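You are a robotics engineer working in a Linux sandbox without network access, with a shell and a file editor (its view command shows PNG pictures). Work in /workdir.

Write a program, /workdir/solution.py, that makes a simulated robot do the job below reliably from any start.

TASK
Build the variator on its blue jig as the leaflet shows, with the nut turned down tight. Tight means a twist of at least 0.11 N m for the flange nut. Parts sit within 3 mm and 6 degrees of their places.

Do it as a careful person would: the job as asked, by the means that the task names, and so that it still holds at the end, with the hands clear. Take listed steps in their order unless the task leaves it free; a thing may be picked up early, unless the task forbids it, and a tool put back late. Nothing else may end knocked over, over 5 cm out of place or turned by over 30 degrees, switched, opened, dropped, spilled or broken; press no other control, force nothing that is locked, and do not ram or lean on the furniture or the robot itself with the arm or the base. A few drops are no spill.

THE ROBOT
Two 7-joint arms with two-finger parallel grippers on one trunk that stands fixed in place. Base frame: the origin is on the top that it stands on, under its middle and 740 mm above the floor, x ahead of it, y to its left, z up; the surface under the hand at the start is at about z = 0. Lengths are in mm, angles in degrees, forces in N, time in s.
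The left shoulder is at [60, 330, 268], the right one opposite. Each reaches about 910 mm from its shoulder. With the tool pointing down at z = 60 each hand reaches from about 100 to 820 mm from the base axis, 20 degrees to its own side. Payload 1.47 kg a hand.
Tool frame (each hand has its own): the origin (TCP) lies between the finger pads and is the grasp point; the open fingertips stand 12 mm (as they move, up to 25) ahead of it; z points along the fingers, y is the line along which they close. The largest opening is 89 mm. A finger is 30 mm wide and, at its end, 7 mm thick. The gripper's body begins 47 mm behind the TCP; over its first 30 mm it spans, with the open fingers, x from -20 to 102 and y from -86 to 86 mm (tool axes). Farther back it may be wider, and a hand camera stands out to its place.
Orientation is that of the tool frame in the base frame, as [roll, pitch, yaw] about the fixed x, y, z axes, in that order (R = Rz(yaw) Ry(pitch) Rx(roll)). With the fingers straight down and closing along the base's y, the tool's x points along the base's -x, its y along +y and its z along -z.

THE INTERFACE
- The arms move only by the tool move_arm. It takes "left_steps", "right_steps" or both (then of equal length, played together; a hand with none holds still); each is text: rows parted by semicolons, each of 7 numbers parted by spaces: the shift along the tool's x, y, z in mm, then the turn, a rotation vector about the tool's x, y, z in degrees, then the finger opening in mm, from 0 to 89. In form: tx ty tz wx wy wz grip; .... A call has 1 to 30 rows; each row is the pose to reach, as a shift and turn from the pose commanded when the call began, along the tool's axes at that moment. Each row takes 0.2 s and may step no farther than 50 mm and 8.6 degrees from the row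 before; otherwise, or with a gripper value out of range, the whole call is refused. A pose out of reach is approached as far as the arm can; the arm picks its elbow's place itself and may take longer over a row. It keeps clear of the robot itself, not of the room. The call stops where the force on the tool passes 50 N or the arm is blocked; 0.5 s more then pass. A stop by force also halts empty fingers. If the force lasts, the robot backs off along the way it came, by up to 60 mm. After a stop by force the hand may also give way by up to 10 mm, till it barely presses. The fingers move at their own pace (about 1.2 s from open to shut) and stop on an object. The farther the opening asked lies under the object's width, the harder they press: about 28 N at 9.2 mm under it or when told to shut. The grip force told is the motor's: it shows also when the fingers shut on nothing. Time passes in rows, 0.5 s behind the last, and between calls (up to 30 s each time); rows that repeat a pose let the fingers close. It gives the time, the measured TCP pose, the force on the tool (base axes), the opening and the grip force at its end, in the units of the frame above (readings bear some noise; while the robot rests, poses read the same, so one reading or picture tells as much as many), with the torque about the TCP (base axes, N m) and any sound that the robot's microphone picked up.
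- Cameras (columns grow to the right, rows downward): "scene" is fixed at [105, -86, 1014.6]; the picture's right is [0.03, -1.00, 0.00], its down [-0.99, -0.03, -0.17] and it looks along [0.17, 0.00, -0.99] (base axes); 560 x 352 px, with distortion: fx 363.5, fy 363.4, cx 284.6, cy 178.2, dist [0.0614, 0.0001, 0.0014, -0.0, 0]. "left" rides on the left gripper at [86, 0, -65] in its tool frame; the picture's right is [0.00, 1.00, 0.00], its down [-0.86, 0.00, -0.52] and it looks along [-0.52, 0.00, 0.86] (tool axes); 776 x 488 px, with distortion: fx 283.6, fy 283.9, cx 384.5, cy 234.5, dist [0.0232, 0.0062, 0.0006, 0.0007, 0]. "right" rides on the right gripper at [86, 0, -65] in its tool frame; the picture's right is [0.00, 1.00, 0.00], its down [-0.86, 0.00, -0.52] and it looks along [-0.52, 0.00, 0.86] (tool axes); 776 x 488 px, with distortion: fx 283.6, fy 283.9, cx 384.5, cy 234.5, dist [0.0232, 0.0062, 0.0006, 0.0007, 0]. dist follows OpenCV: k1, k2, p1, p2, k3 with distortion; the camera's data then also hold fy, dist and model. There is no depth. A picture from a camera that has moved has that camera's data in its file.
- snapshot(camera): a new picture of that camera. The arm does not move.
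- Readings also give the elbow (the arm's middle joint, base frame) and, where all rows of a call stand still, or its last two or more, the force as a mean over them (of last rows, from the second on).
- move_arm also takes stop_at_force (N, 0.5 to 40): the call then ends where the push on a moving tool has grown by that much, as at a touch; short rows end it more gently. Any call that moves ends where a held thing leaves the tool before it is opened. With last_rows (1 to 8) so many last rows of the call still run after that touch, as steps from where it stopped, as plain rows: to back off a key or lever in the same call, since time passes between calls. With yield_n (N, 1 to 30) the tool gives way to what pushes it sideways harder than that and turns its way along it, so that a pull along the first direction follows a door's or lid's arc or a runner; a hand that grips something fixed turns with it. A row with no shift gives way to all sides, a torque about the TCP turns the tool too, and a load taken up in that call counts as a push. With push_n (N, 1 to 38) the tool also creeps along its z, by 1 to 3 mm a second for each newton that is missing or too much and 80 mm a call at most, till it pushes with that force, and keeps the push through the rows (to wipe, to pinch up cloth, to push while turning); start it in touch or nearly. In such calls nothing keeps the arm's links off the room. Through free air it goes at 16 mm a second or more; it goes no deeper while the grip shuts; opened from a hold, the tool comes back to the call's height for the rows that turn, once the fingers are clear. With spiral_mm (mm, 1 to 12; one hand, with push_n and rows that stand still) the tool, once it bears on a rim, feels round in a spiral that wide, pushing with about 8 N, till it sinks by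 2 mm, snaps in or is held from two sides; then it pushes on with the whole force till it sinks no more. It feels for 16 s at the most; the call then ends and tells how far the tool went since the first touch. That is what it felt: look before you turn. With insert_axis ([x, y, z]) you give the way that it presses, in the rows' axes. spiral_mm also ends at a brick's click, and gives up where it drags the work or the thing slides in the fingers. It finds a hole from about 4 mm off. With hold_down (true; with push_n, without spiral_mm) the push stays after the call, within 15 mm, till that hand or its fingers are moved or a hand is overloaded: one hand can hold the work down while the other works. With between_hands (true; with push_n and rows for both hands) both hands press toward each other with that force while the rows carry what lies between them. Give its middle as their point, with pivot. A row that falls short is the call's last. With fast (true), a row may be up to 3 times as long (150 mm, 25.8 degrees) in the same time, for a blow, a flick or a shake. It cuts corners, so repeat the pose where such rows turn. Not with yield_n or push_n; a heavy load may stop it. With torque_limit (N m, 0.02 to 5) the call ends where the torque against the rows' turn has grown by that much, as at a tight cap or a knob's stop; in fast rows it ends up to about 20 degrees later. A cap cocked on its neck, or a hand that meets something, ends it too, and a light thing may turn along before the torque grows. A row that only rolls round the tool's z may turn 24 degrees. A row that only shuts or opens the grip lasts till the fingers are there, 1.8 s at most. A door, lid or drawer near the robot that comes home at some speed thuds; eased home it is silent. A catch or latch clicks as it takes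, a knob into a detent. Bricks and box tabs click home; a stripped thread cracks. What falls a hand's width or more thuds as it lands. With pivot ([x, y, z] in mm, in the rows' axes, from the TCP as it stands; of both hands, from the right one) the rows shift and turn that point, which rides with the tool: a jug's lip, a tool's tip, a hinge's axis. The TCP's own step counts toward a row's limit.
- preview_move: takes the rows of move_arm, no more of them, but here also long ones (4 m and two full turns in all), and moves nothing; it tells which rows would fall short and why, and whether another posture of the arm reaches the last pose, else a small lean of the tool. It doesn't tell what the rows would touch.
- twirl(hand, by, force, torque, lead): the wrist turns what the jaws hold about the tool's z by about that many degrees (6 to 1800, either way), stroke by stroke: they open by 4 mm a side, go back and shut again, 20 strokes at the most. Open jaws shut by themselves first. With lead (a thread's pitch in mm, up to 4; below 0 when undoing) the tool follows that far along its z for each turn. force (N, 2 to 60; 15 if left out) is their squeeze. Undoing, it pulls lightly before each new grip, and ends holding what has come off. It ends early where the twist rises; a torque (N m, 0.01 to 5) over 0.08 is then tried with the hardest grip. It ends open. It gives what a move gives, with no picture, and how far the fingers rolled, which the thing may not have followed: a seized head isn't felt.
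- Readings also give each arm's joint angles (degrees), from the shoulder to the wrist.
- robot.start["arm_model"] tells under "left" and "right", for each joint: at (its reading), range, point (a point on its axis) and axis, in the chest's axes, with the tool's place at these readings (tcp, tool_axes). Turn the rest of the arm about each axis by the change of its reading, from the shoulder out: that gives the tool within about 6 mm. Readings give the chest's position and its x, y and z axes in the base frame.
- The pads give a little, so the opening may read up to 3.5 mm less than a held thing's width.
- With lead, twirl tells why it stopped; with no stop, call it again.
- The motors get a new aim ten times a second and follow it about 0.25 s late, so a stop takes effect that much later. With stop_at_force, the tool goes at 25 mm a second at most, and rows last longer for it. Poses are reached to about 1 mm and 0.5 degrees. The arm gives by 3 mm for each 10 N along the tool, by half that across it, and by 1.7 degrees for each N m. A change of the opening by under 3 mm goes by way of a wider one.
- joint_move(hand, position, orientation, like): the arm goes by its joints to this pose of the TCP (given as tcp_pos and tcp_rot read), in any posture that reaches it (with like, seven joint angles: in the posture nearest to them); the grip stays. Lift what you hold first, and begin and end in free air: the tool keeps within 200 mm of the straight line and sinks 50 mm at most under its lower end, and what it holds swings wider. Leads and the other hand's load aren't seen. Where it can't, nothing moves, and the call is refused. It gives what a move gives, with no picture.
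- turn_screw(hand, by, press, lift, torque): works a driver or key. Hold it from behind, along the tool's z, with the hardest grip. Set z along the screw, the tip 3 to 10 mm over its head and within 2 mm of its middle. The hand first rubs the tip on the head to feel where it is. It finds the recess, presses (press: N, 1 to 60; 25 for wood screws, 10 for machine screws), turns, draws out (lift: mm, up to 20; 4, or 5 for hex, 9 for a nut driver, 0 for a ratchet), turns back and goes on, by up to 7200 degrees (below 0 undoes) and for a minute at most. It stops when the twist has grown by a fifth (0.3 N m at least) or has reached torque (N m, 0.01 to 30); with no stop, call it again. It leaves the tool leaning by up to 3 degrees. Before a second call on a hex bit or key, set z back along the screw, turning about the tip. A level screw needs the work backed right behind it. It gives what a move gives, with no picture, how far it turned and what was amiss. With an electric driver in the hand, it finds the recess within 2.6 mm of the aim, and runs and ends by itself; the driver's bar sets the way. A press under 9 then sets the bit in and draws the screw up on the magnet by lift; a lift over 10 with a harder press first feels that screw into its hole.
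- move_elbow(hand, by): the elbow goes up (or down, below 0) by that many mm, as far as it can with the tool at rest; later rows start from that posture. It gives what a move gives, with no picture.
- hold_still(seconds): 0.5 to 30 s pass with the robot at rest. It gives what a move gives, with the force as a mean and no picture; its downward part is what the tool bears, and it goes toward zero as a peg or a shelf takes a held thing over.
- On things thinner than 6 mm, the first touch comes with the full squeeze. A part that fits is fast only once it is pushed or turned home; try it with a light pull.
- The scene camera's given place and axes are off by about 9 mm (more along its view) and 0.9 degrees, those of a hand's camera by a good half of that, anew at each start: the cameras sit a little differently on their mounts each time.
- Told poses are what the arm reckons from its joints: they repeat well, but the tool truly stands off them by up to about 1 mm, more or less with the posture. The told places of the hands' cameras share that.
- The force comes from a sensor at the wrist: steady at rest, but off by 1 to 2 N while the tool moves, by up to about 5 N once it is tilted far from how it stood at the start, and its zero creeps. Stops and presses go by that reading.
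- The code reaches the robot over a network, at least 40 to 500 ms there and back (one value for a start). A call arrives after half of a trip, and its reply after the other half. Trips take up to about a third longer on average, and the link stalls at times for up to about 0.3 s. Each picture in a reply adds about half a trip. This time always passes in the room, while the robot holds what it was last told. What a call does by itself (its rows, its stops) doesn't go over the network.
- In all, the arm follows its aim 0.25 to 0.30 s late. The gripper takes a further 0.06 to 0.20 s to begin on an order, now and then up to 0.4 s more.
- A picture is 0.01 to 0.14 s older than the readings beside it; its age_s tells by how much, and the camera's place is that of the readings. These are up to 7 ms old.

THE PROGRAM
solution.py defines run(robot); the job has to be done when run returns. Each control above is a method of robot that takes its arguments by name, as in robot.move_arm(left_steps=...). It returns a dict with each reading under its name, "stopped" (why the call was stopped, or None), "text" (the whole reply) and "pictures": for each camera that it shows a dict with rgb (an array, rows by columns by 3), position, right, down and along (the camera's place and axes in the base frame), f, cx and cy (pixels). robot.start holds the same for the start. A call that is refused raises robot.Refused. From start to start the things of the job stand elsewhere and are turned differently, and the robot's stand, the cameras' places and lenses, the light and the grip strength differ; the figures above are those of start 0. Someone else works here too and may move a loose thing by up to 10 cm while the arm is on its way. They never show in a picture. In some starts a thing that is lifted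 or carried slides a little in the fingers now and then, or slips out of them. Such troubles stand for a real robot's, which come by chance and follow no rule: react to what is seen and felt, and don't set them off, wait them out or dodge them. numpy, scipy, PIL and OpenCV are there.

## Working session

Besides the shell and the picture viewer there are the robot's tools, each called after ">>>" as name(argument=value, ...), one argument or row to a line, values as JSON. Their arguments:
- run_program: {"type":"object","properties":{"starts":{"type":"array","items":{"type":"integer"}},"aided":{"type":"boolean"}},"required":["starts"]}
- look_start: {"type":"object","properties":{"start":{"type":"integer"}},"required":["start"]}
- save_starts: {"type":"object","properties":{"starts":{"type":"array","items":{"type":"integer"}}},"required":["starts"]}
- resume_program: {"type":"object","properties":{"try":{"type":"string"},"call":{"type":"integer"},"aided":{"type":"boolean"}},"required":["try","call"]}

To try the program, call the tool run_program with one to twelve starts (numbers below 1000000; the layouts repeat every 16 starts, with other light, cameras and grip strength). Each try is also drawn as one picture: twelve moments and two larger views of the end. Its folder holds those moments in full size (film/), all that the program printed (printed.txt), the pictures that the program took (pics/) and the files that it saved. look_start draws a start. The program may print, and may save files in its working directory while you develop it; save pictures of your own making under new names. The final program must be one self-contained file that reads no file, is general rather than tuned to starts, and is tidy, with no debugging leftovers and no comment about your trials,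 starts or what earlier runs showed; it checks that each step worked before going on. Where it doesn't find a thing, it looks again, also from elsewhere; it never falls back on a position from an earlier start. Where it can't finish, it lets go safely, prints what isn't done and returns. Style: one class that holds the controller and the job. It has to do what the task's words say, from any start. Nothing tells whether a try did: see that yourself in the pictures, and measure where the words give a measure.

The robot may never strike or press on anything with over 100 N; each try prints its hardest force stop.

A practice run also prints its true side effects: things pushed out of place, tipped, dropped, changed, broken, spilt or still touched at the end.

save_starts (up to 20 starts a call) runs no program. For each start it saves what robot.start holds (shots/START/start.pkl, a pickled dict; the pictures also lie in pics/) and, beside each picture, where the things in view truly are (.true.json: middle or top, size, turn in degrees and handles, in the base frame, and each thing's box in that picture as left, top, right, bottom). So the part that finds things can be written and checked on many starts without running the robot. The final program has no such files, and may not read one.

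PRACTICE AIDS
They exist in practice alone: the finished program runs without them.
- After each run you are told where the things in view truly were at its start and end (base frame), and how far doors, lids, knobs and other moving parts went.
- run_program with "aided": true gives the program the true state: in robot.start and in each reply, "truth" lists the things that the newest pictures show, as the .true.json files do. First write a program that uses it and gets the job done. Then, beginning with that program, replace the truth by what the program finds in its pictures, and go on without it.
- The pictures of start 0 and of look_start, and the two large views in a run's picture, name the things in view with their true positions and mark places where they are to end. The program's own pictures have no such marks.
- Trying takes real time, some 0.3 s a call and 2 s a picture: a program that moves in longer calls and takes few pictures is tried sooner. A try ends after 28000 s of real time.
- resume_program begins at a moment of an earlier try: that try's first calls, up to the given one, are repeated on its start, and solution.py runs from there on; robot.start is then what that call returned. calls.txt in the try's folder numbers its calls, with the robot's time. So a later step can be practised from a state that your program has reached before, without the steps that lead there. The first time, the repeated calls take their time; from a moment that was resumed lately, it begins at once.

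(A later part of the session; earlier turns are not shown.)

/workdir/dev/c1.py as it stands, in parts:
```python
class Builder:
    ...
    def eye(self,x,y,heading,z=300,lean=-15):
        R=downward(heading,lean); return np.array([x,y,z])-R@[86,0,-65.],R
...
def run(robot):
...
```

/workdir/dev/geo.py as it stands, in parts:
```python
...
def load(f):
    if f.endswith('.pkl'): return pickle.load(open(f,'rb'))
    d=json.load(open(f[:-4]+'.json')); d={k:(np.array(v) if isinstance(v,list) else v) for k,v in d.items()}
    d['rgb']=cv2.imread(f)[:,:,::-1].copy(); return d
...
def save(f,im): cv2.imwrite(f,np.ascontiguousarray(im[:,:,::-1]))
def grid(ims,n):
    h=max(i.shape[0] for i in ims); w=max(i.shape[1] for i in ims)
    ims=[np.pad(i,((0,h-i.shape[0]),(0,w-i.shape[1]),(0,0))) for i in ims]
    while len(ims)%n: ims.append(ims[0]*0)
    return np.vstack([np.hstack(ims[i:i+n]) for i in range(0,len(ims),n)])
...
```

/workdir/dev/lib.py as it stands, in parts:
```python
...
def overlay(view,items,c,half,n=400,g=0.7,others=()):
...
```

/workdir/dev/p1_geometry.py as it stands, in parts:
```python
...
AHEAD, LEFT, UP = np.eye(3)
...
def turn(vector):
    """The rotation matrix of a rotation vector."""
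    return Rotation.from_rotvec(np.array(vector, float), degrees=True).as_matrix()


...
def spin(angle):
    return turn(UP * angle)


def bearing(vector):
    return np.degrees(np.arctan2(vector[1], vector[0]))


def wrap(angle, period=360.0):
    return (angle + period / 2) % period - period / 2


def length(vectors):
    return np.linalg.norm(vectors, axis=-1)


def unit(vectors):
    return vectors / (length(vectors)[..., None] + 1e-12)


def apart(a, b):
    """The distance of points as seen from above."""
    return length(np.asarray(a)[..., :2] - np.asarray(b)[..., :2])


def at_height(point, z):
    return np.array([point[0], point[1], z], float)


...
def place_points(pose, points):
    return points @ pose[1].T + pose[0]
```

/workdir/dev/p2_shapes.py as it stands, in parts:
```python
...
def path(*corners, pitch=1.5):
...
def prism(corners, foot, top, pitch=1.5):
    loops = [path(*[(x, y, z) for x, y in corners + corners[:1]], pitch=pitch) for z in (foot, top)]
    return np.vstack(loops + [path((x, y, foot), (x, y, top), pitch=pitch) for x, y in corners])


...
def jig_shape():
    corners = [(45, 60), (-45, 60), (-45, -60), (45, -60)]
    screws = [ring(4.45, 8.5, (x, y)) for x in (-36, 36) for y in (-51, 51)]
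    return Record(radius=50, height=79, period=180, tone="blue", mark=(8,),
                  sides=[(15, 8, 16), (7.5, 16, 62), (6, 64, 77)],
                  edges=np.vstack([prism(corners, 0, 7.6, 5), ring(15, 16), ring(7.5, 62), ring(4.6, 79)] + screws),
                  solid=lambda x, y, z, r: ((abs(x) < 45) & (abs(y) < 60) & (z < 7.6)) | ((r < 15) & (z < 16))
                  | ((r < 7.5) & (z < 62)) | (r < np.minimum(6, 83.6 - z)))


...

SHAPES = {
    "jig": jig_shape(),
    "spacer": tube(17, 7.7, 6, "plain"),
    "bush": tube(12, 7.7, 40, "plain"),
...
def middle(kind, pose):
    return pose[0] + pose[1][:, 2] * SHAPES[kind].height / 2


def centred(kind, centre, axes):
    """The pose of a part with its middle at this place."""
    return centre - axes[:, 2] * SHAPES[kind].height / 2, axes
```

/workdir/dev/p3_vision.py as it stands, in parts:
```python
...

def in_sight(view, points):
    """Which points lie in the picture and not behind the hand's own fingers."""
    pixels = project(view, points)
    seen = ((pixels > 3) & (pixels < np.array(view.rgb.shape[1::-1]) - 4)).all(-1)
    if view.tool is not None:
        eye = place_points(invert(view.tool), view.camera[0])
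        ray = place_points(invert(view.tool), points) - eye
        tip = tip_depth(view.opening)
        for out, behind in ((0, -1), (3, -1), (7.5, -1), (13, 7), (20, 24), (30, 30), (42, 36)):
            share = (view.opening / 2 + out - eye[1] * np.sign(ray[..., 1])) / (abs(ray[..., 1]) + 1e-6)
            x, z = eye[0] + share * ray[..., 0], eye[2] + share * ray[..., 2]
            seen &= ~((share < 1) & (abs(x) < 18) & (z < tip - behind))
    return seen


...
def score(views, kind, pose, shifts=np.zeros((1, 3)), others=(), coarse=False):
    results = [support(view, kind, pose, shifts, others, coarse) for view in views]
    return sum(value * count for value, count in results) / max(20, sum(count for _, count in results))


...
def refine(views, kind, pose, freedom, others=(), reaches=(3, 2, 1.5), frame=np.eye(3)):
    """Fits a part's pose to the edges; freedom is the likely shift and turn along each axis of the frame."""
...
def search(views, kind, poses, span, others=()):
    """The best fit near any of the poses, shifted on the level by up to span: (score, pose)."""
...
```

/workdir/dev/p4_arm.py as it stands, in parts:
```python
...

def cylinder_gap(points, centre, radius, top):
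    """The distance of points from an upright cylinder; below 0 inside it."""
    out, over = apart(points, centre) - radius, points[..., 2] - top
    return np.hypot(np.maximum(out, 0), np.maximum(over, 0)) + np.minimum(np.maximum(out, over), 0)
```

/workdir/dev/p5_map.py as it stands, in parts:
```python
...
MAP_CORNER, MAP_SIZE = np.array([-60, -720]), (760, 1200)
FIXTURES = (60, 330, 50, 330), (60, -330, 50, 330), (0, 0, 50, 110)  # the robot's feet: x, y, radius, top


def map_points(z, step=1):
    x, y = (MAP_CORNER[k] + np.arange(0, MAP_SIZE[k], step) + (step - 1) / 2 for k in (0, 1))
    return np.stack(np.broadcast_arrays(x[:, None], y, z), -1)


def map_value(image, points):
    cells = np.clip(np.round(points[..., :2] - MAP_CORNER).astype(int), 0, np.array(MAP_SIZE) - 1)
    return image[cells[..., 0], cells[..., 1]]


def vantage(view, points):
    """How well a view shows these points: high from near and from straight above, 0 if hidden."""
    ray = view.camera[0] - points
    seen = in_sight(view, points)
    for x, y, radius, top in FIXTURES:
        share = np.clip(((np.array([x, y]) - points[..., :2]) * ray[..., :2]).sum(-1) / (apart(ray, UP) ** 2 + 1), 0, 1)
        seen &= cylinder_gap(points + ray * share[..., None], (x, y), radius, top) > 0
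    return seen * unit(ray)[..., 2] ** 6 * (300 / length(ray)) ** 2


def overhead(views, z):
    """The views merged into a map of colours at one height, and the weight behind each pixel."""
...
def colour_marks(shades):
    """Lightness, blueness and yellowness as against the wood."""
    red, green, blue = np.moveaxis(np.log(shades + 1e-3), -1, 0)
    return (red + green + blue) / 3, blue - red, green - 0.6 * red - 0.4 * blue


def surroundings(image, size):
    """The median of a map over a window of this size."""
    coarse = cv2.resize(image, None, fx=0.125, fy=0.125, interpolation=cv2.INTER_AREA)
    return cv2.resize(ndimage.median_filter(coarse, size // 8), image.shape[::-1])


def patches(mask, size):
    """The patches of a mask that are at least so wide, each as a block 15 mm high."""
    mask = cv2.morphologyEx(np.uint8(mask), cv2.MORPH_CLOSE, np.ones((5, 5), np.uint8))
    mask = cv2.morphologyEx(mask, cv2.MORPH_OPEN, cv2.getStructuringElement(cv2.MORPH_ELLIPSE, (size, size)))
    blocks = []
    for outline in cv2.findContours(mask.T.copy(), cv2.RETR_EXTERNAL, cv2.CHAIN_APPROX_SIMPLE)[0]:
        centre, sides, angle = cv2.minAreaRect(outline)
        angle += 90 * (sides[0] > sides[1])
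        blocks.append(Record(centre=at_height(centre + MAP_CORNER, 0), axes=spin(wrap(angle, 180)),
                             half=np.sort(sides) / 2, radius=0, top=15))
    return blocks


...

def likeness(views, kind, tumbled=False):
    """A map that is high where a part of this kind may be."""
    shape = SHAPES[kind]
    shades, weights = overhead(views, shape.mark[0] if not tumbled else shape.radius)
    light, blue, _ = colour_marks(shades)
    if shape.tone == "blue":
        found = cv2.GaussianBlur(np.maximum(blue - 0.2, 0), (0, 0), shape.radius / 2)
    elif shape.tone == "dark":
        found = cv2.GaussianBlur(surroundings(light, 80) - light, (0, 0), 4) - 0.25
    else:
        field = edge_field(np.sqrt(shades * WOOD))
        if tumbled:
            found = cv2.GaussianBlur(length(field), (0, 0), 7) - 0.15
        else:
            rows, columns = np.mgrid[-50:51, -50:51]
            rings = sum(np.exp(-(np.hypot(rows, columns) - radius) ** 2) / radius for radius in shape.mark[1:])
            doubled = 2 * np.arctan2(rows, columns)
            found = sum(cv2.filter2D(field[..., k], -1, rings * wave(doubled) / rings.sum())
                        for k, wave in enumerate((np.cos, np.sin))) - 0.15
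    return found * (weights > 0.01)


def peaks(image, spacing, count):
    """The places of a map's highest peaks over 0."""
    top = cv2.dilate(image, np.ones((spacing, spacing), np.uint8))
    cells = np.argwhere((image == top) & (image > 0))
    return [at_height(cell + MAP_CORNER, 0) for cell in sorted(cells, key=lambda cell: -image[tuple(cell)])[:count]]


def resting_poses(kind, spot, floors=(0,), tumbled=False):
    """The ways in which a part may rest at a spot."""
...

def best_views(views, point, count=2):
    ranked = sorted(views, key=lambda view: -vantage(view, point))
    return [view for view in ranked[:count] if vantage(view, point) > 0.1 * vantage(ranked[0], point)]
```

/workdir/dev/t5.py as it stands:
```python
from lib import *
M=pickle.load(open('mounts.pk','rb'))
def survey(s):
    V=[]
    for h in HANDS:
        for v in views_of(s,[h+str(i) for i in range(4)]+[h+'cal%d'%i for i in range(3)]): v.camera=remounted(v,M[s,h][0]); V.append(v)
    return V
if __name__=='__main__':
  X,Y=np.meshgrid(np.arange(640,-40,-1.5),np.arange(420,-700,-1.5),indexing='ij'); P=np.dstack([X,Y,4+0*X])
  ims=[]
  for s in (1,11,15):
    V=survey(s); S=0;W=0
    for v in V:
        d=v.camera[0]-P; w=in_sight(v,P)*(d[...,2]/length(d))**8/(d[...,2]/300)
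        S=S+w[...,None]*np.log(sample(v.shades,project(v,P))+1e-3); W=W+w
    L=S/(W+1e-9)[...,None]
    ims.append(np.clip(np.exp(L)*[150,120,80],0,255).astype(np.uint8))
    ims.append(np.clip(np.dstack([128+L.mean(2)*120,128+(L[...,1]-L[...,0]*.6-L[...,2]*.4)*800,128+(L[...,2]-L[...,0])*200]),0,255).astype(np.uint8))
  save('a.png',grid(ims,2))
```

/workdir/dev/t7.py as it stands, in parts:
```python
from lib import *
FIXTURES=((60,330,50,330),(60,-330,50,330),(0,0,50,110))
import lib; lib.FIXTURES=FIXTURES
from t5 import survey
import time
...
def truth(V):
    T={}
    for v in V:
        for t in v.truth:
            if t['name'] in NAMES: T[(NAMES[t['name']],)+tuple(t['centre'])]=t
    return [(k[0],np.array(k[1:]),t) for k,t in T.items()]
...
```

```bash
cd /workdir/dev; python - <<'E'
s=open('p2_shapes.py').read()
s=s.replace('''SHAPES = {
    "jig": jig_shape(),
''','''def batten_shape():
    return Record(radius=117, height=13, period=180, sides=[], solid=lambda x, y, z, r: (abs(x) < 22) & (abs(y) < 115),
                  edges=prism([(22, 115), (-22, 115), (-22, -115), (22, -115)], 0, 13, 6))


SHAPES = {
    "jig": jig_shape(),
    "batten": batten_shape(),
''')
s=s.replace('''Record(radius=50, height=79, period=180, tone="blue", mark=(8,),
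                  sides=''','''Record(radius=50, height=79, period=180, sides=''')
s+='''def blocks_of(kind, pose):
    """Upright blocks with rounded corners that enclose a thing."""
    shape, centre, axis = SHAPES[kind], middle(kind, pose), pose[1][:, 2]
    if kind == "jig":
        return [block(centre, 8, half=(45, 60), axes=pose[1]), block(centre, 16, 15), block(centre, 79, 7.5)]
    if abs(axis[2]) > 0.9 and kind not in ("guide", "batten"):
        return [block(centre, centre[2] + shape.height / 2, shape.radius)]
    axes = spin(bearing(pose[1][:, 0] if abs(axis[2]) > 0.9 else axis))
    reach = abs((place_points(pose, shape.edges[:, :3]) - centre) @ axes).max(0)
    return [block(centre, centre[2] + reach[2], half=reach[:2], axes=axes)]


'''
open('p2_shapes.py','w').write(s)

s=open('p1_geometry.py').read()
s+='''def block(centre, top, radius=0.0, half=(0, 0), axes=np.eye(3)):
    return Record(centre=at_height(centre, 0), top=top, radius=radius, half=np.array(half, float), axes=axes)


def rounded_gap(excess):
    """The distance from a box, given how far a point lies beyond it along each axis; below 0 inside it."""
    return length(np.maximum(excess, 0)) + np.minimum(excess.max(-1), 0)


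def side_gap(points, body):
    return rounded_gap(abs(((points - body.centre) @ body.axes)[..., :2]) - body.half) - body.radius


def block_gap(points, body):
    return rounded_gap(np.stack([side_gap(points, body), points[..., 2] - body.top], -1))


'''
open('p1_geometry.py','w').write(s)

s=open('p4_arm.py').read()
s=s[:s.index('def cylinder_gap')]
open('p4_arm.py','w').write(s)

s=open('p5_map.py').read()
s=s.replace('''FIXTURES = (60, 330, 50, 330), (60, -330, 50, 330), (0, 0, 50, 110)  # the robot's feet: x, y, radius, top''',
'''FEET = block((60, 330), 330, 50), block((60, -330), 330, 50), block((0, 0), 110, 50)  # of the arms and the camera post''')
s=s.replace('''    for x, y, radius, top in FIXTURES:
        share = np.clip(((np.array([x, y]) - points[..., :2]) * ray[..., :2]).sum(-1) / (apart(ray, UP) ** 2 + 1), 0, 1)
        seen &= cylinder_gap(points + ray * share[..., None], (x, y), radius, top) > 0
''','''    for foot in FEET:
        share = np.clip(((foot.centre - points) * ray)[..., :2].sum(-1) / (apart(ray, UP) ** 2 + 1), 0, 1)
        seen &= block_gap(points + ray * share[..., None], foot) > 0
''')
a=s.index('def patches'); b=s.index('def likeness')
s=s[:a]+'''def patches(mask, half, tolerance):
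    """The poses of a mask's oblong patches of about these half sizes, the nearest first."""
    mask = cv2.morphologyEx(np.uint8(mask), cv2.MORPH_CLOSE, np.ones((5, 5), np.uint8))
    mask = cv2.morphologyEx(mask, cv2.MORPH_OPEN, cv2.getStructuringElement(cv2.MORPH_ELLIPSE, (35, 35)))
    poses = []
    for outline in cv2.findContours(mask.T.copy(), cv2.RETR_EXTERNAL, cv2.CHAIN_APPROX_SIMPLE)[0]:
        centre, sides, angle = cv2.minAreaRect(outline)
        if (abs(np.sort(sides) / 2 - half) < tolerance).all():
            poses.append((at_height(centre + MAP_CORNER, 0), spin(wrap(angle + 90 * (sides[0] > sides[1]), 180))))
    return sorted(poses, key=lambda pose: length(pose[0]))


def blue_plates(views):
    return patches(colour_marks(cv2.GaussianBlur(overhead(views, 8)[0], (0, 0), 2))[1] > 0.35, (45, 60), 16)


def read_room(views, room):
    """The wall at the table's right edge, the leaflet's foot, the batten and how far bare wood reaches."""
    shades, weights = overhead(views, 0)
    light, blue, yellow = colour_marks(cv2.GaussianBlur(shades, (0, 0), 1.5))
    x, y, _ = np.moveaxis(map_points(0), -1, 0)
    seen = weights > 0.001
    strip = seen & (x > 150) & (x < 450)
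    wood = (strip & (blue < 0.15)).sum(0) > np.maximum(0.6 * strip.sum(0), 20)
    wall = y[0, ndimage.binary_opening(wood, np.ones(15)).argmax()]
    paper = seen & (blue > 0.2) & (light > -0.3) & (x > 400) & (y > wall + 20) & (y < 320)
    paper = ndimage.binary_opening(paper, np.ones((5, 150)))
    leaflet = room.leaflet
    if paper.any():
        foot = y[paper & (x < x[paper].min() + 15)]
        leaflet = x[paper].min(), foot.min(), foot.max()
    dark = (yellow - surroundings(yellow, 200) < -0.025) | (light - surroundings(light, 200) < -0.3)
    battens = []
    for centre, axes in patches(dark & seen & (y > wall + 20), (30, 122), 25):
        poses = [(centre, spin(angle) @ axes) for angle in range(-6, 7)]
        merit, pose = search(best_views(views, centre, 3), "batten", poses, 16)
        if merit > 0.3:
            battens.append(Record(kind="batten", pose=pose))
    bare = ndimage.distance_transform_edt(seen & ~dark & (blue < 0.25) & (yellow < 0.08))
    return Record(wall=wall, leaflet=leaflet, battens=battens, bare=bare)


def on_table(room, points):
    """Which points lie where a part can lie."""
    x, y = points[..., 0], points[..., 1]
    front, right, left = room.leaflet
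    free = (y > room.wall + 8) & ((x < front - 3) | (y < right - 40) | (y > left + 40))
    return free & np.all([side_gap(points, foot) > 18 for foot in FEET], 0)


'''+s[b:]
s+='''def find_parts(views, room, kind, count, known, near=None, tumbled=False):
    """Up to so many parts of a kind, besides the known things; near is a place and a radius to keep to."""
    shape, points = SHAPES[kind], map_points(0)
    allowed = on_table(room, points) & (apart(points, near[0]) < near[1] if near else True)
    bodies = [body for thing in known for body in blocks_of(thing.kind, thing.pose)]
    fits = []
    for spot in peaks(likeness(views, kind, tumbled) * allowed, 15, 40):
        under = [body.top for body in bodies if side_gap(spot, body) < 2]
        floor = max(under, default=0)
        nearest = best_views(views, at_height(spot, 10))
        if floor > 14 or (under and kind != "roller" and not tumbled) or not nearest:
            continue
        floors = {0, floor, max(floor - 2, 0)}
        merit, pose = search(nearest, kind, resting_poses(kind, spot, floors, tumbled),
                             3 if shape.tone == "plain" and not tumbled else 6, neighbours(known, spot))
        fits.append((merit, pose))
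        if len(fits) > count + (3 if shape.tone == "plain" and not tumbled else 7):
            break
    parts = []
    for merit, pose in sorted(fits, key=lambda fit: -fit[0]):
        alone = all(apart(middle(kind, pose), middle(kind, part.pose)) > shape.radius * 1.4 for part in parts)
        if alone and merit > LEAST_MERIT[shape.tone]:
            parts.append(Record(kind=kind, pose=pose, merit=merit))
    return parts[:count]


def neighbours(things, point):
    """The things that may hide something at this point."""
    return [(thing.kind, thing.pose) for thing in things if apart(thing.pose[0], point) < SHAPES[thing.kind].radius + 50]


'''
s=s.replace('''def map_points(z''','''LEAST_MERIT = {"plain": 0.48, "blue": 0.33, "dark": 0.3}  # the edge score from which a fit counts as a part


def map_points(z''').replace('''camera post


LEAST''','''camera post
LEAST''')
open('p5_map.py','w').write(s)
s=open('t7.py').read().replace("FIXTURES=((60,330,50,330),(60,-330,50,330),(0,0,50,110))\nimport lib; lib.FIXTURES=FIXTURES\n",""); open('t7.py','w').write(s)
E
cat > t11.py <<'E'
from t7 import *
import sys
M=pickle.load(open('mounts.pk','rb'))
for s in range(int(sys.argv[1]),16,2):
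    V=survey(s); T=truth(V); t=time.time()
    r=read_room(V,Record(leaflet=(485,-1000,1000))); j=M[s,'right'][1]
    b=[(c,tt['yaw']) for k,c,tt in T if k=='batten'][0]
    out='%d leaf %s batten %s'%(s,np.array(r.leaflet),[((x.pose[0]-b[0])[:2].round(),round(wrap(bearing(x.pose[1][:,0])-b[1]-90,180))) for x in r.battens])
    known=[Record(kind='jig',pose=j)]+r.battens
    for kind,n in dict(pulley=1,ramp=1,washer=1,spacer=1,bush=1,roller=6,nut=1,guide=3).items():
        P=find_parts(V,r,kind,n,known); known+=P
        tr=[c for k,c,_ in T if k==kind]
        for p in P:
            c=middle(kind,p.pose); d=min(tr,key=lambda x:apart(x,c))
            if length(d-c)>3 or p.merit<0.45: out+='\n    %s %s true %s merit %.2f'%(kind,c.round(),d,p.merit)
        for c in tr:
            if not any(apart(middle(kind,p.pose),c)<4 for p in P): out+='\n    MISSED %s %s'%(kind,c)
    print(out,round(time.time()-t,1),flush=True)
E
export OMP_NUM_THREADS=1; python t11.py 0 > o0.txt & python t11.py 1; wait; cat o0.txt
```

```text
1 leaf [ 544. -353.   65.] batten [(array([-0.,  3.]), 89)] 14.5
3 leaf [ 512. -212.  218.] batten [(array([-1.,  2.]), -89)] 15.2
5 leaf [ 550. -433.   -8.] batten [(array([ 1., -0.]), -89)] 13.0
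7 leaf [ 492. -205.  223.] batten [(array([-1.,  0.]), -90)]
    guide [ 631. -490.    9.] true [367. -85.   9.] merit 0.48
    MISSED guide [367. -85.   9.] 14.3
9 leaf [ 532. -176.  186.] batten [(array([-1.,  5.]), -89)]
    MISSED spacer [ 194. -160.    3.]
    roller [ 204. -151.    9.] true [ 204. -153.   15.] merit 0.54
    guide [430. 448.   9.] true [495.  14.   9.] merit 0.63
    guide [401. 454.   9.] true [495.  14.   9.] merit 0.59
    MISSED guide [ 472. -109.    9.]
    MISSED guide [495.  14.   9.] 14.2
11 leaf [ 544. -257.  166.] batten [(array([0., 1.]), -90)]
    guide [431. 455.   9.] true [290.  46.   9.] merit 0.64
    MISSED guide [290.  46.   9.] 13.5
13 leaf [ 494. -205.  223.] batten [(array([2., 1.]), -90)]
    guide [272. 406.   9.] true [199. 123.   9.] merit 0.46
    MISSED guide [194. -82.   9.] 14.5
15 leaf [ 525. -284.  105.] batten [(array([-1.,  1.]), 90)] 13.8
0 leaf [ 545. -392.   33.] batten [(array([4., 2.]), -89)] 13.9
2 leaf [ 531. -271.  156.] batten [(array([-4.,  4.]), -90)]
    roller [ 260. -160.    9.] true [ 261. -161.    9.] merit 0.43
    guide [322. 357.   9.] true [380.  39.   9.] merit 0.43
    guide [376.  39.   9.] true [380.  39.   9.] merit 0.39
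    MISSED guide [ 369. -227.    9.] 15.5
4 leaf [ 546. -257.  169.] batten [(array([ 2., -0.]), -89)]
    guide [323. 355.   9.] true [ 357. -137.    9.] merit 0.60
    MISSED guide [ 357. -137.    9.] 12.8
6 leaf [ 499. -302.  123.] batten [(array([-0.,  2.]), 90)]
    roller [497. 414.   9.] true [297.  27.   9.] merit 0.60
    roller [288. -63.   9.] true [297.  27.   9.] merit 0.57
    MISSED roller [212.  24.   9.]
    MISSED roller [ 230. -151.   17.] 13.6
8 leaf [ 550. -254.  171.] batten [(array([-0.,  4.]), -89)]
    guide [321. 354.   9.] true [474. -66.   9.] merit 0.54
    MISSED guide [ 296. -157.    9.] 14.3
10 leaf [ 544. -257.  166.] batten [(array([-4.,  3.]), -89)]
    guide [322. 355.   9.] true [417.  53.   9.] merit 0.48
    guide [432. 452.   9.] true [417.  53.   9.] merit 0.48
    MISSED guide [417.  53.   9.]
    MISSED guide [ 413. -394.    9.] 13.2
12 leaf [ 526. -139.  294.] batten [(array([1., 0.]), 90)]
    roller [312. -28.   9.] true [313. -25.  17.] merit 0.66
    guide [324. 355.   9.] true [166. -14.   9.] merit 0.58
    MISSED guide [ 180. -340.    9.] 13.8
14 leaf [ 545. -256.  167.] batten [(array([3., 1.]), 90)]
    roller [323. -28.   9.] true [324. -26.  17.] merit 0.70 13.7
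```

```bash
cd /workdir/dev; cat > t12.py <<'E'
from t7 import *
ims=[]
for s,items in ((0,[('batten',(340,-380,7))]),(2,[('x',(380,39,9)),('x',(260,-160,9))]),(6,[('x',(288,-63,9)),('x',(230,-151,17))]),(9,[('x',(200,-156,9))])):
    V=survey(s)
    for k,c in items:
        for v in best_views(V,np.array(c,float),2):
            ims.append(overlay(v,[('batten',(at_height(c,0),spin(-90)))] if k=='batten' else [],c,60 if k=='batten' else 35,340))
save('a.png',grid(ims,4))
import numpy as np
M=pickle.load(open('mounts.pk','rb'))
D=[]
for s in range(16):
    for k,c,_ in truth(survey(s)):
        if k not in('leaflet','batten'): D.append(c-M[s,'right'][1][0])
D=np.array(D); print(D.min(0),D.max(0),np.sort(D[:,1])[-8:])
E
python t12.py
```

```text
[-256.03 -392.7     2.  ] [237.26 334.6   20.  ] [282.26 296.85 303.79 304.3  306.57 316.62 317.64 334.6 ]
```

View /workdir/dev/a.png

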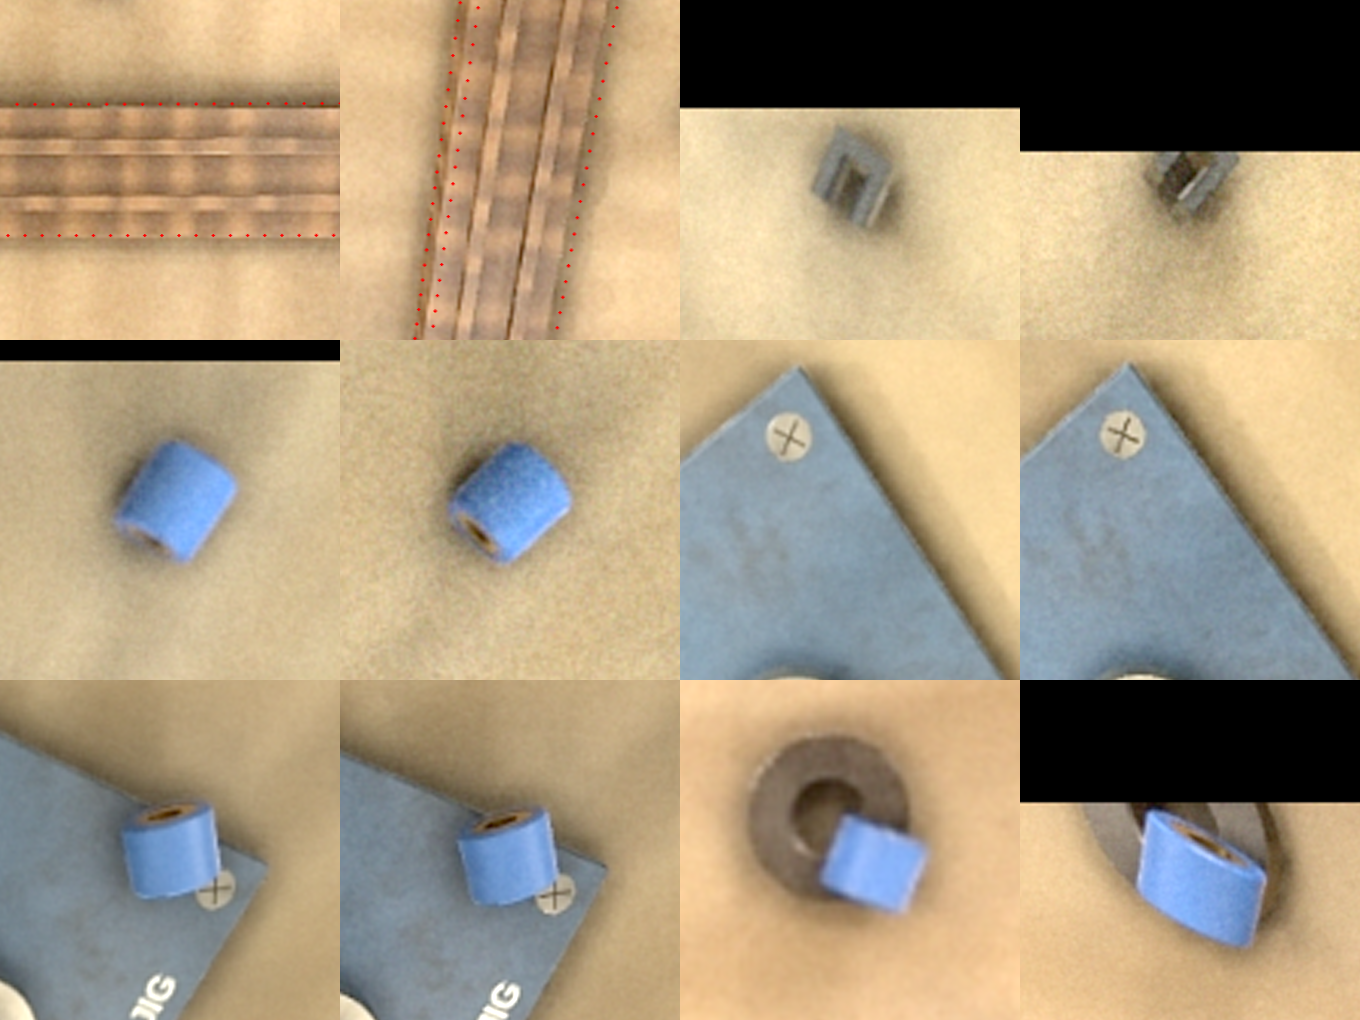

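```bash
cd /workdir/dev; python - <<'E'
s=open('p2_shapes.py').read()
a=s.index('def batten_shape'); b=s.index('SHAPES = {')
s=s[:a]+'''def batten_shape():
    ridges = [path((x, -115, 13), (x, 115, 13), pitch=12) for x in (-11.8, -7.4, 7.4, 11.8)]
    return Record(radius=117, height=13, period=180, sides=[],
                  edges=np.vstack([prism([(22, 115), (-22, 115), (-22, -115), (22, -115)], 0, 8, 6)] + ridges),
                  solid=lambda x, y, z, r: (abs(x) < 22) & (abs(y) < 115) & (z < 8))


'''+s[b:]
open('p2_shapes.py','w').write(s)
s=open('p3_vision.py').read()
s=s.replace('''def in_sight(view, points):''','''def in_sight(view, points, margin=3):''').replace('''    seen = ((pixels > 3) & (pixels < np.array(view.rgb.shape[1::-1]) - 4)).all(-1)
''','''    seen = ((pixels > margin) & (pixels < np.array(view.rgb.shape[1::-1]) - [margin + 1, 50])).all(-1)
''')
open('p3_vision.py','w').write(s)
s=open('p5_map.py').read()
s=s.replace('''        found = cv2.GaussianBlur(np.maximum(blue - 0.2, 0), (0, 0), shape.radius / 2)
''','''        blue = cv2.GaussianBlur(blue, (0, 0), 2)
        found = cv2.morphologyEx(blue, cv2.MORPH_TOPHAT, np.ones((35, 35), np.uint8)) * (blue > 0.4)
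        found = cv2.GaussianBlur(found, (0, 0), 4) - 0.12
''')
a=s.index('def best_views'); b=s.index('def find_parts')
s=s[:a]+'''def best_views(views, point, count=2):
    """The views that show a point best, each from another side."""
    ranked = sorted(((vantage(view, point) * in_sight(view, point, 25), view) for view in views), key=lambda v: -v[0])
    chosen = []
    for worth, view in ranked:
        ray = unit(view.camera[0] - point)
        if worth > 0.1 * ranked[0][0] and all(ray @ unit(other.camera[0] - point) < 0.97 for other in chosen):
            chosen.append(view)
    return chosen[:count]


'''+s[b:]
a=s.index('def find_parts'); b=s.index('def neighbours')
s=s[:a]+'''def find_parts(views, room, kind, count, known, near=None, tumbled=False):
    """Up to so many parts of a kind, besides the known things; near is a place and a radius to keep to."""
    shape, points = SHAPES[kind], map_points(0)
    allowed = on_table(room, points) & (apart(points, near[0]) < near[1] if near else points[..., 1] < room.left)
    bodies = [body for thing in known if thing.kind != "roller" for body in blocks_of(thing.kind, thing.pose)]
    plain, found, fits = shape.tone == "plain" and not tumbled, likeness(views, kind, tumbled) * allowed, []
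    for spot in peaks(found, 15, 40):
        floors = {max([0] + [body.top for body in bodies if side_gap(spot, body) < edge]) for edge in (-3, 3)}
        nearest = best_views(views, at_height(spot, 10))
        if nearest and max(floors) < (14 if kind == "roller" or tumbled else 1) and len(fits) < count + (4 if plain else 6):
            others = neighbours(known, spot)
            _, pose = search(nearest, kind, resting_poses(kind, spot, floors, tumbled), 3 if plain else 6, others)
            if kind == "roller" and len(nearest) > 1:
                pose = refine(nearest, kind, pose, [3, 3, 4, 0, 0, 5], others, (4, 3, 2, 1.5))
            merit = score(nearest, kind, pose, others=others)[0]
            if merit > LEAST_MERIT[shape.tone]:
                fits.append((merit + (0 if plain else 0.5 * map_value(found, spot)), pose))
    parts = []
    for merit, pose in sorted(fits, key=lambda fit: -fit[0]):
        if all(apart(middle(kind, pose), middle(thing.kind, thing.pose)) > 8 for thing in known + parts):
            parts.append(Record(kind=kind, pose=pose, merit=merit))
    return parts[:count]


'''+s[b:]
s=s.replace("return Record(wall=wall, leaflet=leaflet, battens=battens, bare=bare)","return Record(wall=wall, left=wall + 860, leaflet=leaflet, battens=battens, bare=bare)")
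open('p5_map.py','w').write(s)
s=open('t11.py').read()
s=s.replace("-b[1]-90","-b[1]").replace("dict(pulley=1,ramp=1,washer=1,spacer=1,bush=1,roller=6,nut=1,guide=3)","dict(pulley=1,ramp=1,washer=1,roller=6,spacer=1,bush=1,nut=1,guide=3)").replace("p.merit<0.45","p.merit<0.55")
open('t11.py','w').write(s)
E
export OMP_NUM_THREADS=1; python t11.py 0 > o0.txt & python t11.py 1; wait; cat o0.txt
```

```text
1 leaf [ 544. -353.   65.] batten [(array([0., 2.]), -1)]
    roller [ 435. -490.    9.] true [ 436. -493.    9.] merit 1.32 31.5
3 leaf [ 512. -212.  218.] batten [(array([ 0., -1.]), 0)]
    roller [ 223. -132.    6.] true [ 223. -131.    9.] merit 1.20 32.3
5 leaf [ 550. -433.   -8.] batten [(array([ 1., -1.]), 1)] 33.8
7 leaf [ 492. -205.  223.] batten [(array([-1., -1.]), 0)]
    roller [ 295. -100.    6.] true [ 296. -100.    9.] merit 1.24
    roller [278. -29.  22.] true [278. -28.  17.] merit 0.84 32.1
9 leaf [ 532. -176.  186.] batten [(array([-1.,  1.]), 0)]
    roller [ 204. -151.    9.] true [ 204. -153.   15.] merit 1.07
    MISSED spacer [ 194. -160.    3.] 38.3
11 leaf [ 544. -257.  166.] batten [(array([0., 1.]), 0)] 31.3
13 leaf [ 494. -205.  223.] batten [(array([-2.,  0.]), 0)] 29.8
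15 leaf [ 525. -285.  105.] batten [(array([-1., -0.]), 0)] 29.6
0 leaf [ 545. -392.   33.] batten [(array([1., 1.]), 0)] 35.1
2 leaf [ 531. -272.  156.] batten [(array([-1., -0.]), 0)]
    roller [340.   4.  12.] true [339.   4.  17.] merit 0.83 34.7
4 leaf [ 546. -257.  169.] batten [(array([-0., -1.]), 0)]
    roller [ 259. -189.    3.] true [ 262. -187.    9.] merit 1.27
    roller [222.   5.   6.] true [223.   5.   9.] merit 1.13 35.3
6 leaf [ 499. -302.  123.] batten [(array([-0.,  0.]), 0)] 31.5
8 leaf [ 550. -254.  171.] batten [(array([-0., -1.]), 0)] 35.4
10 leaf [ 544. -257.  166.] batten [(array([-1.,  0.]), 0)] 32.6
12 leaf [ 526. -139.  294.] batten [(array([ 1., -1.]), 0)] 31.0
14 leaf [ 545. -256.  167.] batten [(array([-0.,  1.]), 0)] 29.7
```

```bash
cd /workdir/dev; cat > t12.py <<'E'
from t7 import *
import cProfile,pstats
M=pickle.load(open('mounts.pk','rb'))
V=survey(9); r=read_room(V,Record(leaflet=(485,-1000,1000)))
c=np.array([194,-160,0.]); Lk=likeness(V,'spacer'); print(map_value(Lk,c),[(p,map_value(Lk,p).round(2)) for p in peaks(Lk*(map_points(0)[...,1]<r.left)*on_table(r,map_points(0)),15,8)])
vs=best_views(V,c); print(len(vs))
ro=('roller',centred('roller',np.array([204,-153,15.]),spin(-20)@turn(AHEAD*90)))
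m,p=search(vs,'spacer',resting_poses('spacer',c),3,[ro]); print(m,p[0])
cProfile.run("find_parts(V,r,'guide',3,[]);find_parts(V,r,'spacer',1,[])",'prof')
pstats.Stats('prof').sort_stats('cumtime').print_stats(14)
E
python t12.py | cut -c1-600
```

```text
0.24434379 [(array([451., 224.,   0.]), np.float32(0.49)), (array([ 486., -179.,    0.]), np.float32(0.43)), (array([177., 135.,   0.]), np.float32(0.4)), (array([ 311., -143.,    0.]), np.float32(0.36)), (array([305., -45.,   0.]), np.float32(0.35)), (array([ 472., -108.,    0.]), np.float32(0.33)), (array([ 202., -154.,    0.]), np.float32(0.32)), (array([494.,  16.,   0.]), np.float32(0.32))]
2
0.6841730508884679 [ 193.55 -159.25    0.  ]
Wed Dec 23 15:03:36 2026    prof

         2597950 function calls (2595298 primitive calls) in 7.244 seconds

   Ordered by: cumulative time
   List reduced from 313 to 14 due to restriction <14>

   ncalls  tottime  percall  cumtime  percall filename:lineno(function)
        1    0.000    0.000    7.247    7.247 {built-in method builtins.exec}
        1    0.000    0.000    7.247    7.247 <string>:1(<module>)
        2    0.006    0.003    7.247    3.623 /workdir/dev/p5_map.py:160(find_parts)
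       77    0.007    0.000    4.899    0.064 /workdir/dev/p3_vision.py:155(search)
      151    0.005    0.000    2.660    0.018 /workdir/dev/p3_vision.py:135(refine)
     1156    0.006    0.000    2.367    0.002 /workdir/dev/p3_vision.py:103(score)
     2113    0.179    0.000    2.353    0.001 /workdir/dev/p3_vision.py:93(support)
     2673    0.378    0.000    1.819    0.001 /workdir/dev/p3_vision.py:72(visible_edges)
    31365    1.295    0.000    1.734    0.000 /workdir/dev/p3_vision.py:40(project)
      302    0.021    0.000    1.478    0.005 {built-in method scipy.optimize._minpack._lmder}
```

```bash
cd /workdir/dev; python - <<'E'
s=open('p5_map.py').read()
a=s.index('def find_parts'); b=s.index('def neighbours')
s=s[:a]+'''def find_parts(views, room, kind, count, known, near=None, tumbled=False):
    """Up to so many parts of a kind, besides the known things; near is a place and a radius to keep to."""
    shape, points = SHAPES[kind], map_points(0)
    plain = shape.tone == "plain" and not tumbled
    found = likeness(views, kind, tumbled) * room.table
    found *= apart(points, near[0]) < near[1] if near else points[..., 1] < room.left
    bodies = [body for thing in known if thing.kind != "roller" for body in blocks_of(thing.kind, thing.pose)]

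    def floors(spot):
        return {max([0] + [body.top for body in bodies if side_gap(spot, body) < edge]) for edge in (-3, 3)}

    def vacant(spot):
        return all(apart(spot, middle(thing.kind, thing.pose)) > 8 for thing in known + parts)

    parts, fits = [], []
    spots = [spot for spot in peaks(found, 9, 300) if vacant(spot) and max(floors(spot)) < (1 if plain else 14)]
    for spot in spots[:count + 7]:
        nearest, others = best_views(views, at_height(spot, 10)), neighbours(known, spot)
        if nearest:
            merit, pose = search(nearest, kind, resting_poses(kind, spot, floors(spot), tumbled), 3 if plain else 6, others)
            if merit > LEAST_MERIT[shape.tone]:
                fits.append((merit + (0 if plain else 0.5 * map_value(found, spot)), pose))
    for merit, pose in sorted(fits, key=lambda fit: -fit[0]):
        if vacant(middle(kind, pose)):
            parts.append(Record(kind=kind, pose=pose, merit=merit))
    return parts[:count]


'''+s[b:]
a=s.index('    return Record(wall=wall, left'); b=s.index('def likeness')
s=s[:a]+'''    table = (y > wall + 8) & ((x < leaflet[0] - 3) | (y < leaflet[1] - 40) | (y > leaflet[2] + 40))
    table &= np.all([apart(map_points(0), foot.centre) > foot.radius + 18 for foot in FEET], 0)
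    bare = ndimage.distance_transform_edt(table & seen & ~dark & (blue < 0.25) & (yellow < 0.08))
    return Record(wall=wall, left=wall + 860, leaflet=leaflet, battens=battens, table=table, bare=bare)


'''+s[b:]
s=s.replace("    bare = ndimage.distance_transform_edt(seen & ~dark & (blue < 0.25) & (yellow < 0.08))\n","")
open('p5_map.py','w').write(s)
E
export OMP_NUM_THREADS=1; python t11.py 0 > o0.txt & python t11.py 1; wait; cat o0.txt
```

```text
1 leaf [ 544. -353.   65.] batten [(array([0., 2.]), -1)]
    roller [ 435. -490.    9.] true [ 436. -493.    9.] merit 1.32 16.5
3 leaf [ 512. -212.  218.] batten [(array([ 0., -1.]), 0)] 16.7
5 leaf [ 550. -433.   -8.] batten [(array([ 1., -1.]), 1)] 17.3
7 leaf [ 492. -205.  223.] batten [(array([-1., -1.]), 0)] 17.2
9 leaf [ 532. -176.  186.] batten [(array([-1.,  1.]), 0)]
    roller [ 204. -151.    9.] true [ 204. -153.   15.] merit 1.07 16.9
11 leaf [ 544. -257.  166.] batten [(array([0., 1.]), 0)] 16.6
13 leaf [ 494. -205.  223.] batten [(array([-2.,  0.]), 0)] 17.2
15 leaf [ 525. -285.  105.] batten [(array([-1., -0.]), 0)]
    roller [ 307. -223.    7.] true [ 307. -226.    7.] merit 0.67 16.4
0 leaf [ 545. -392.   33.] batten [(array([1., 1.]), 0)] 17.6
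2 leaf [ 531. -272.  156.] batten [(array([-1., -0.]), 0)] 16.3
4 leaf [ 546. -257.  169.] batten [(array([-0., -1.]), 0)] 17.4
6 leaf [ 499. -302.  123.] batten [(array([-0.,  0.]), 0)] 16.7
8 leaf [ 550. -254.  171.] batten [(array([-0., -1.]), 0)] 17.0
10 leaf [ 544. -257.  166.] batten [(array([-1.,  0.]), 0)] 17.0
12 leaf [ 526. -139.  294.] batten [(array([ 1., -1.]), 0)] 17.1
14 leaf [ 545. -256.  167.] batten [(array([-0.,  1.]), 0)] 16.7
```

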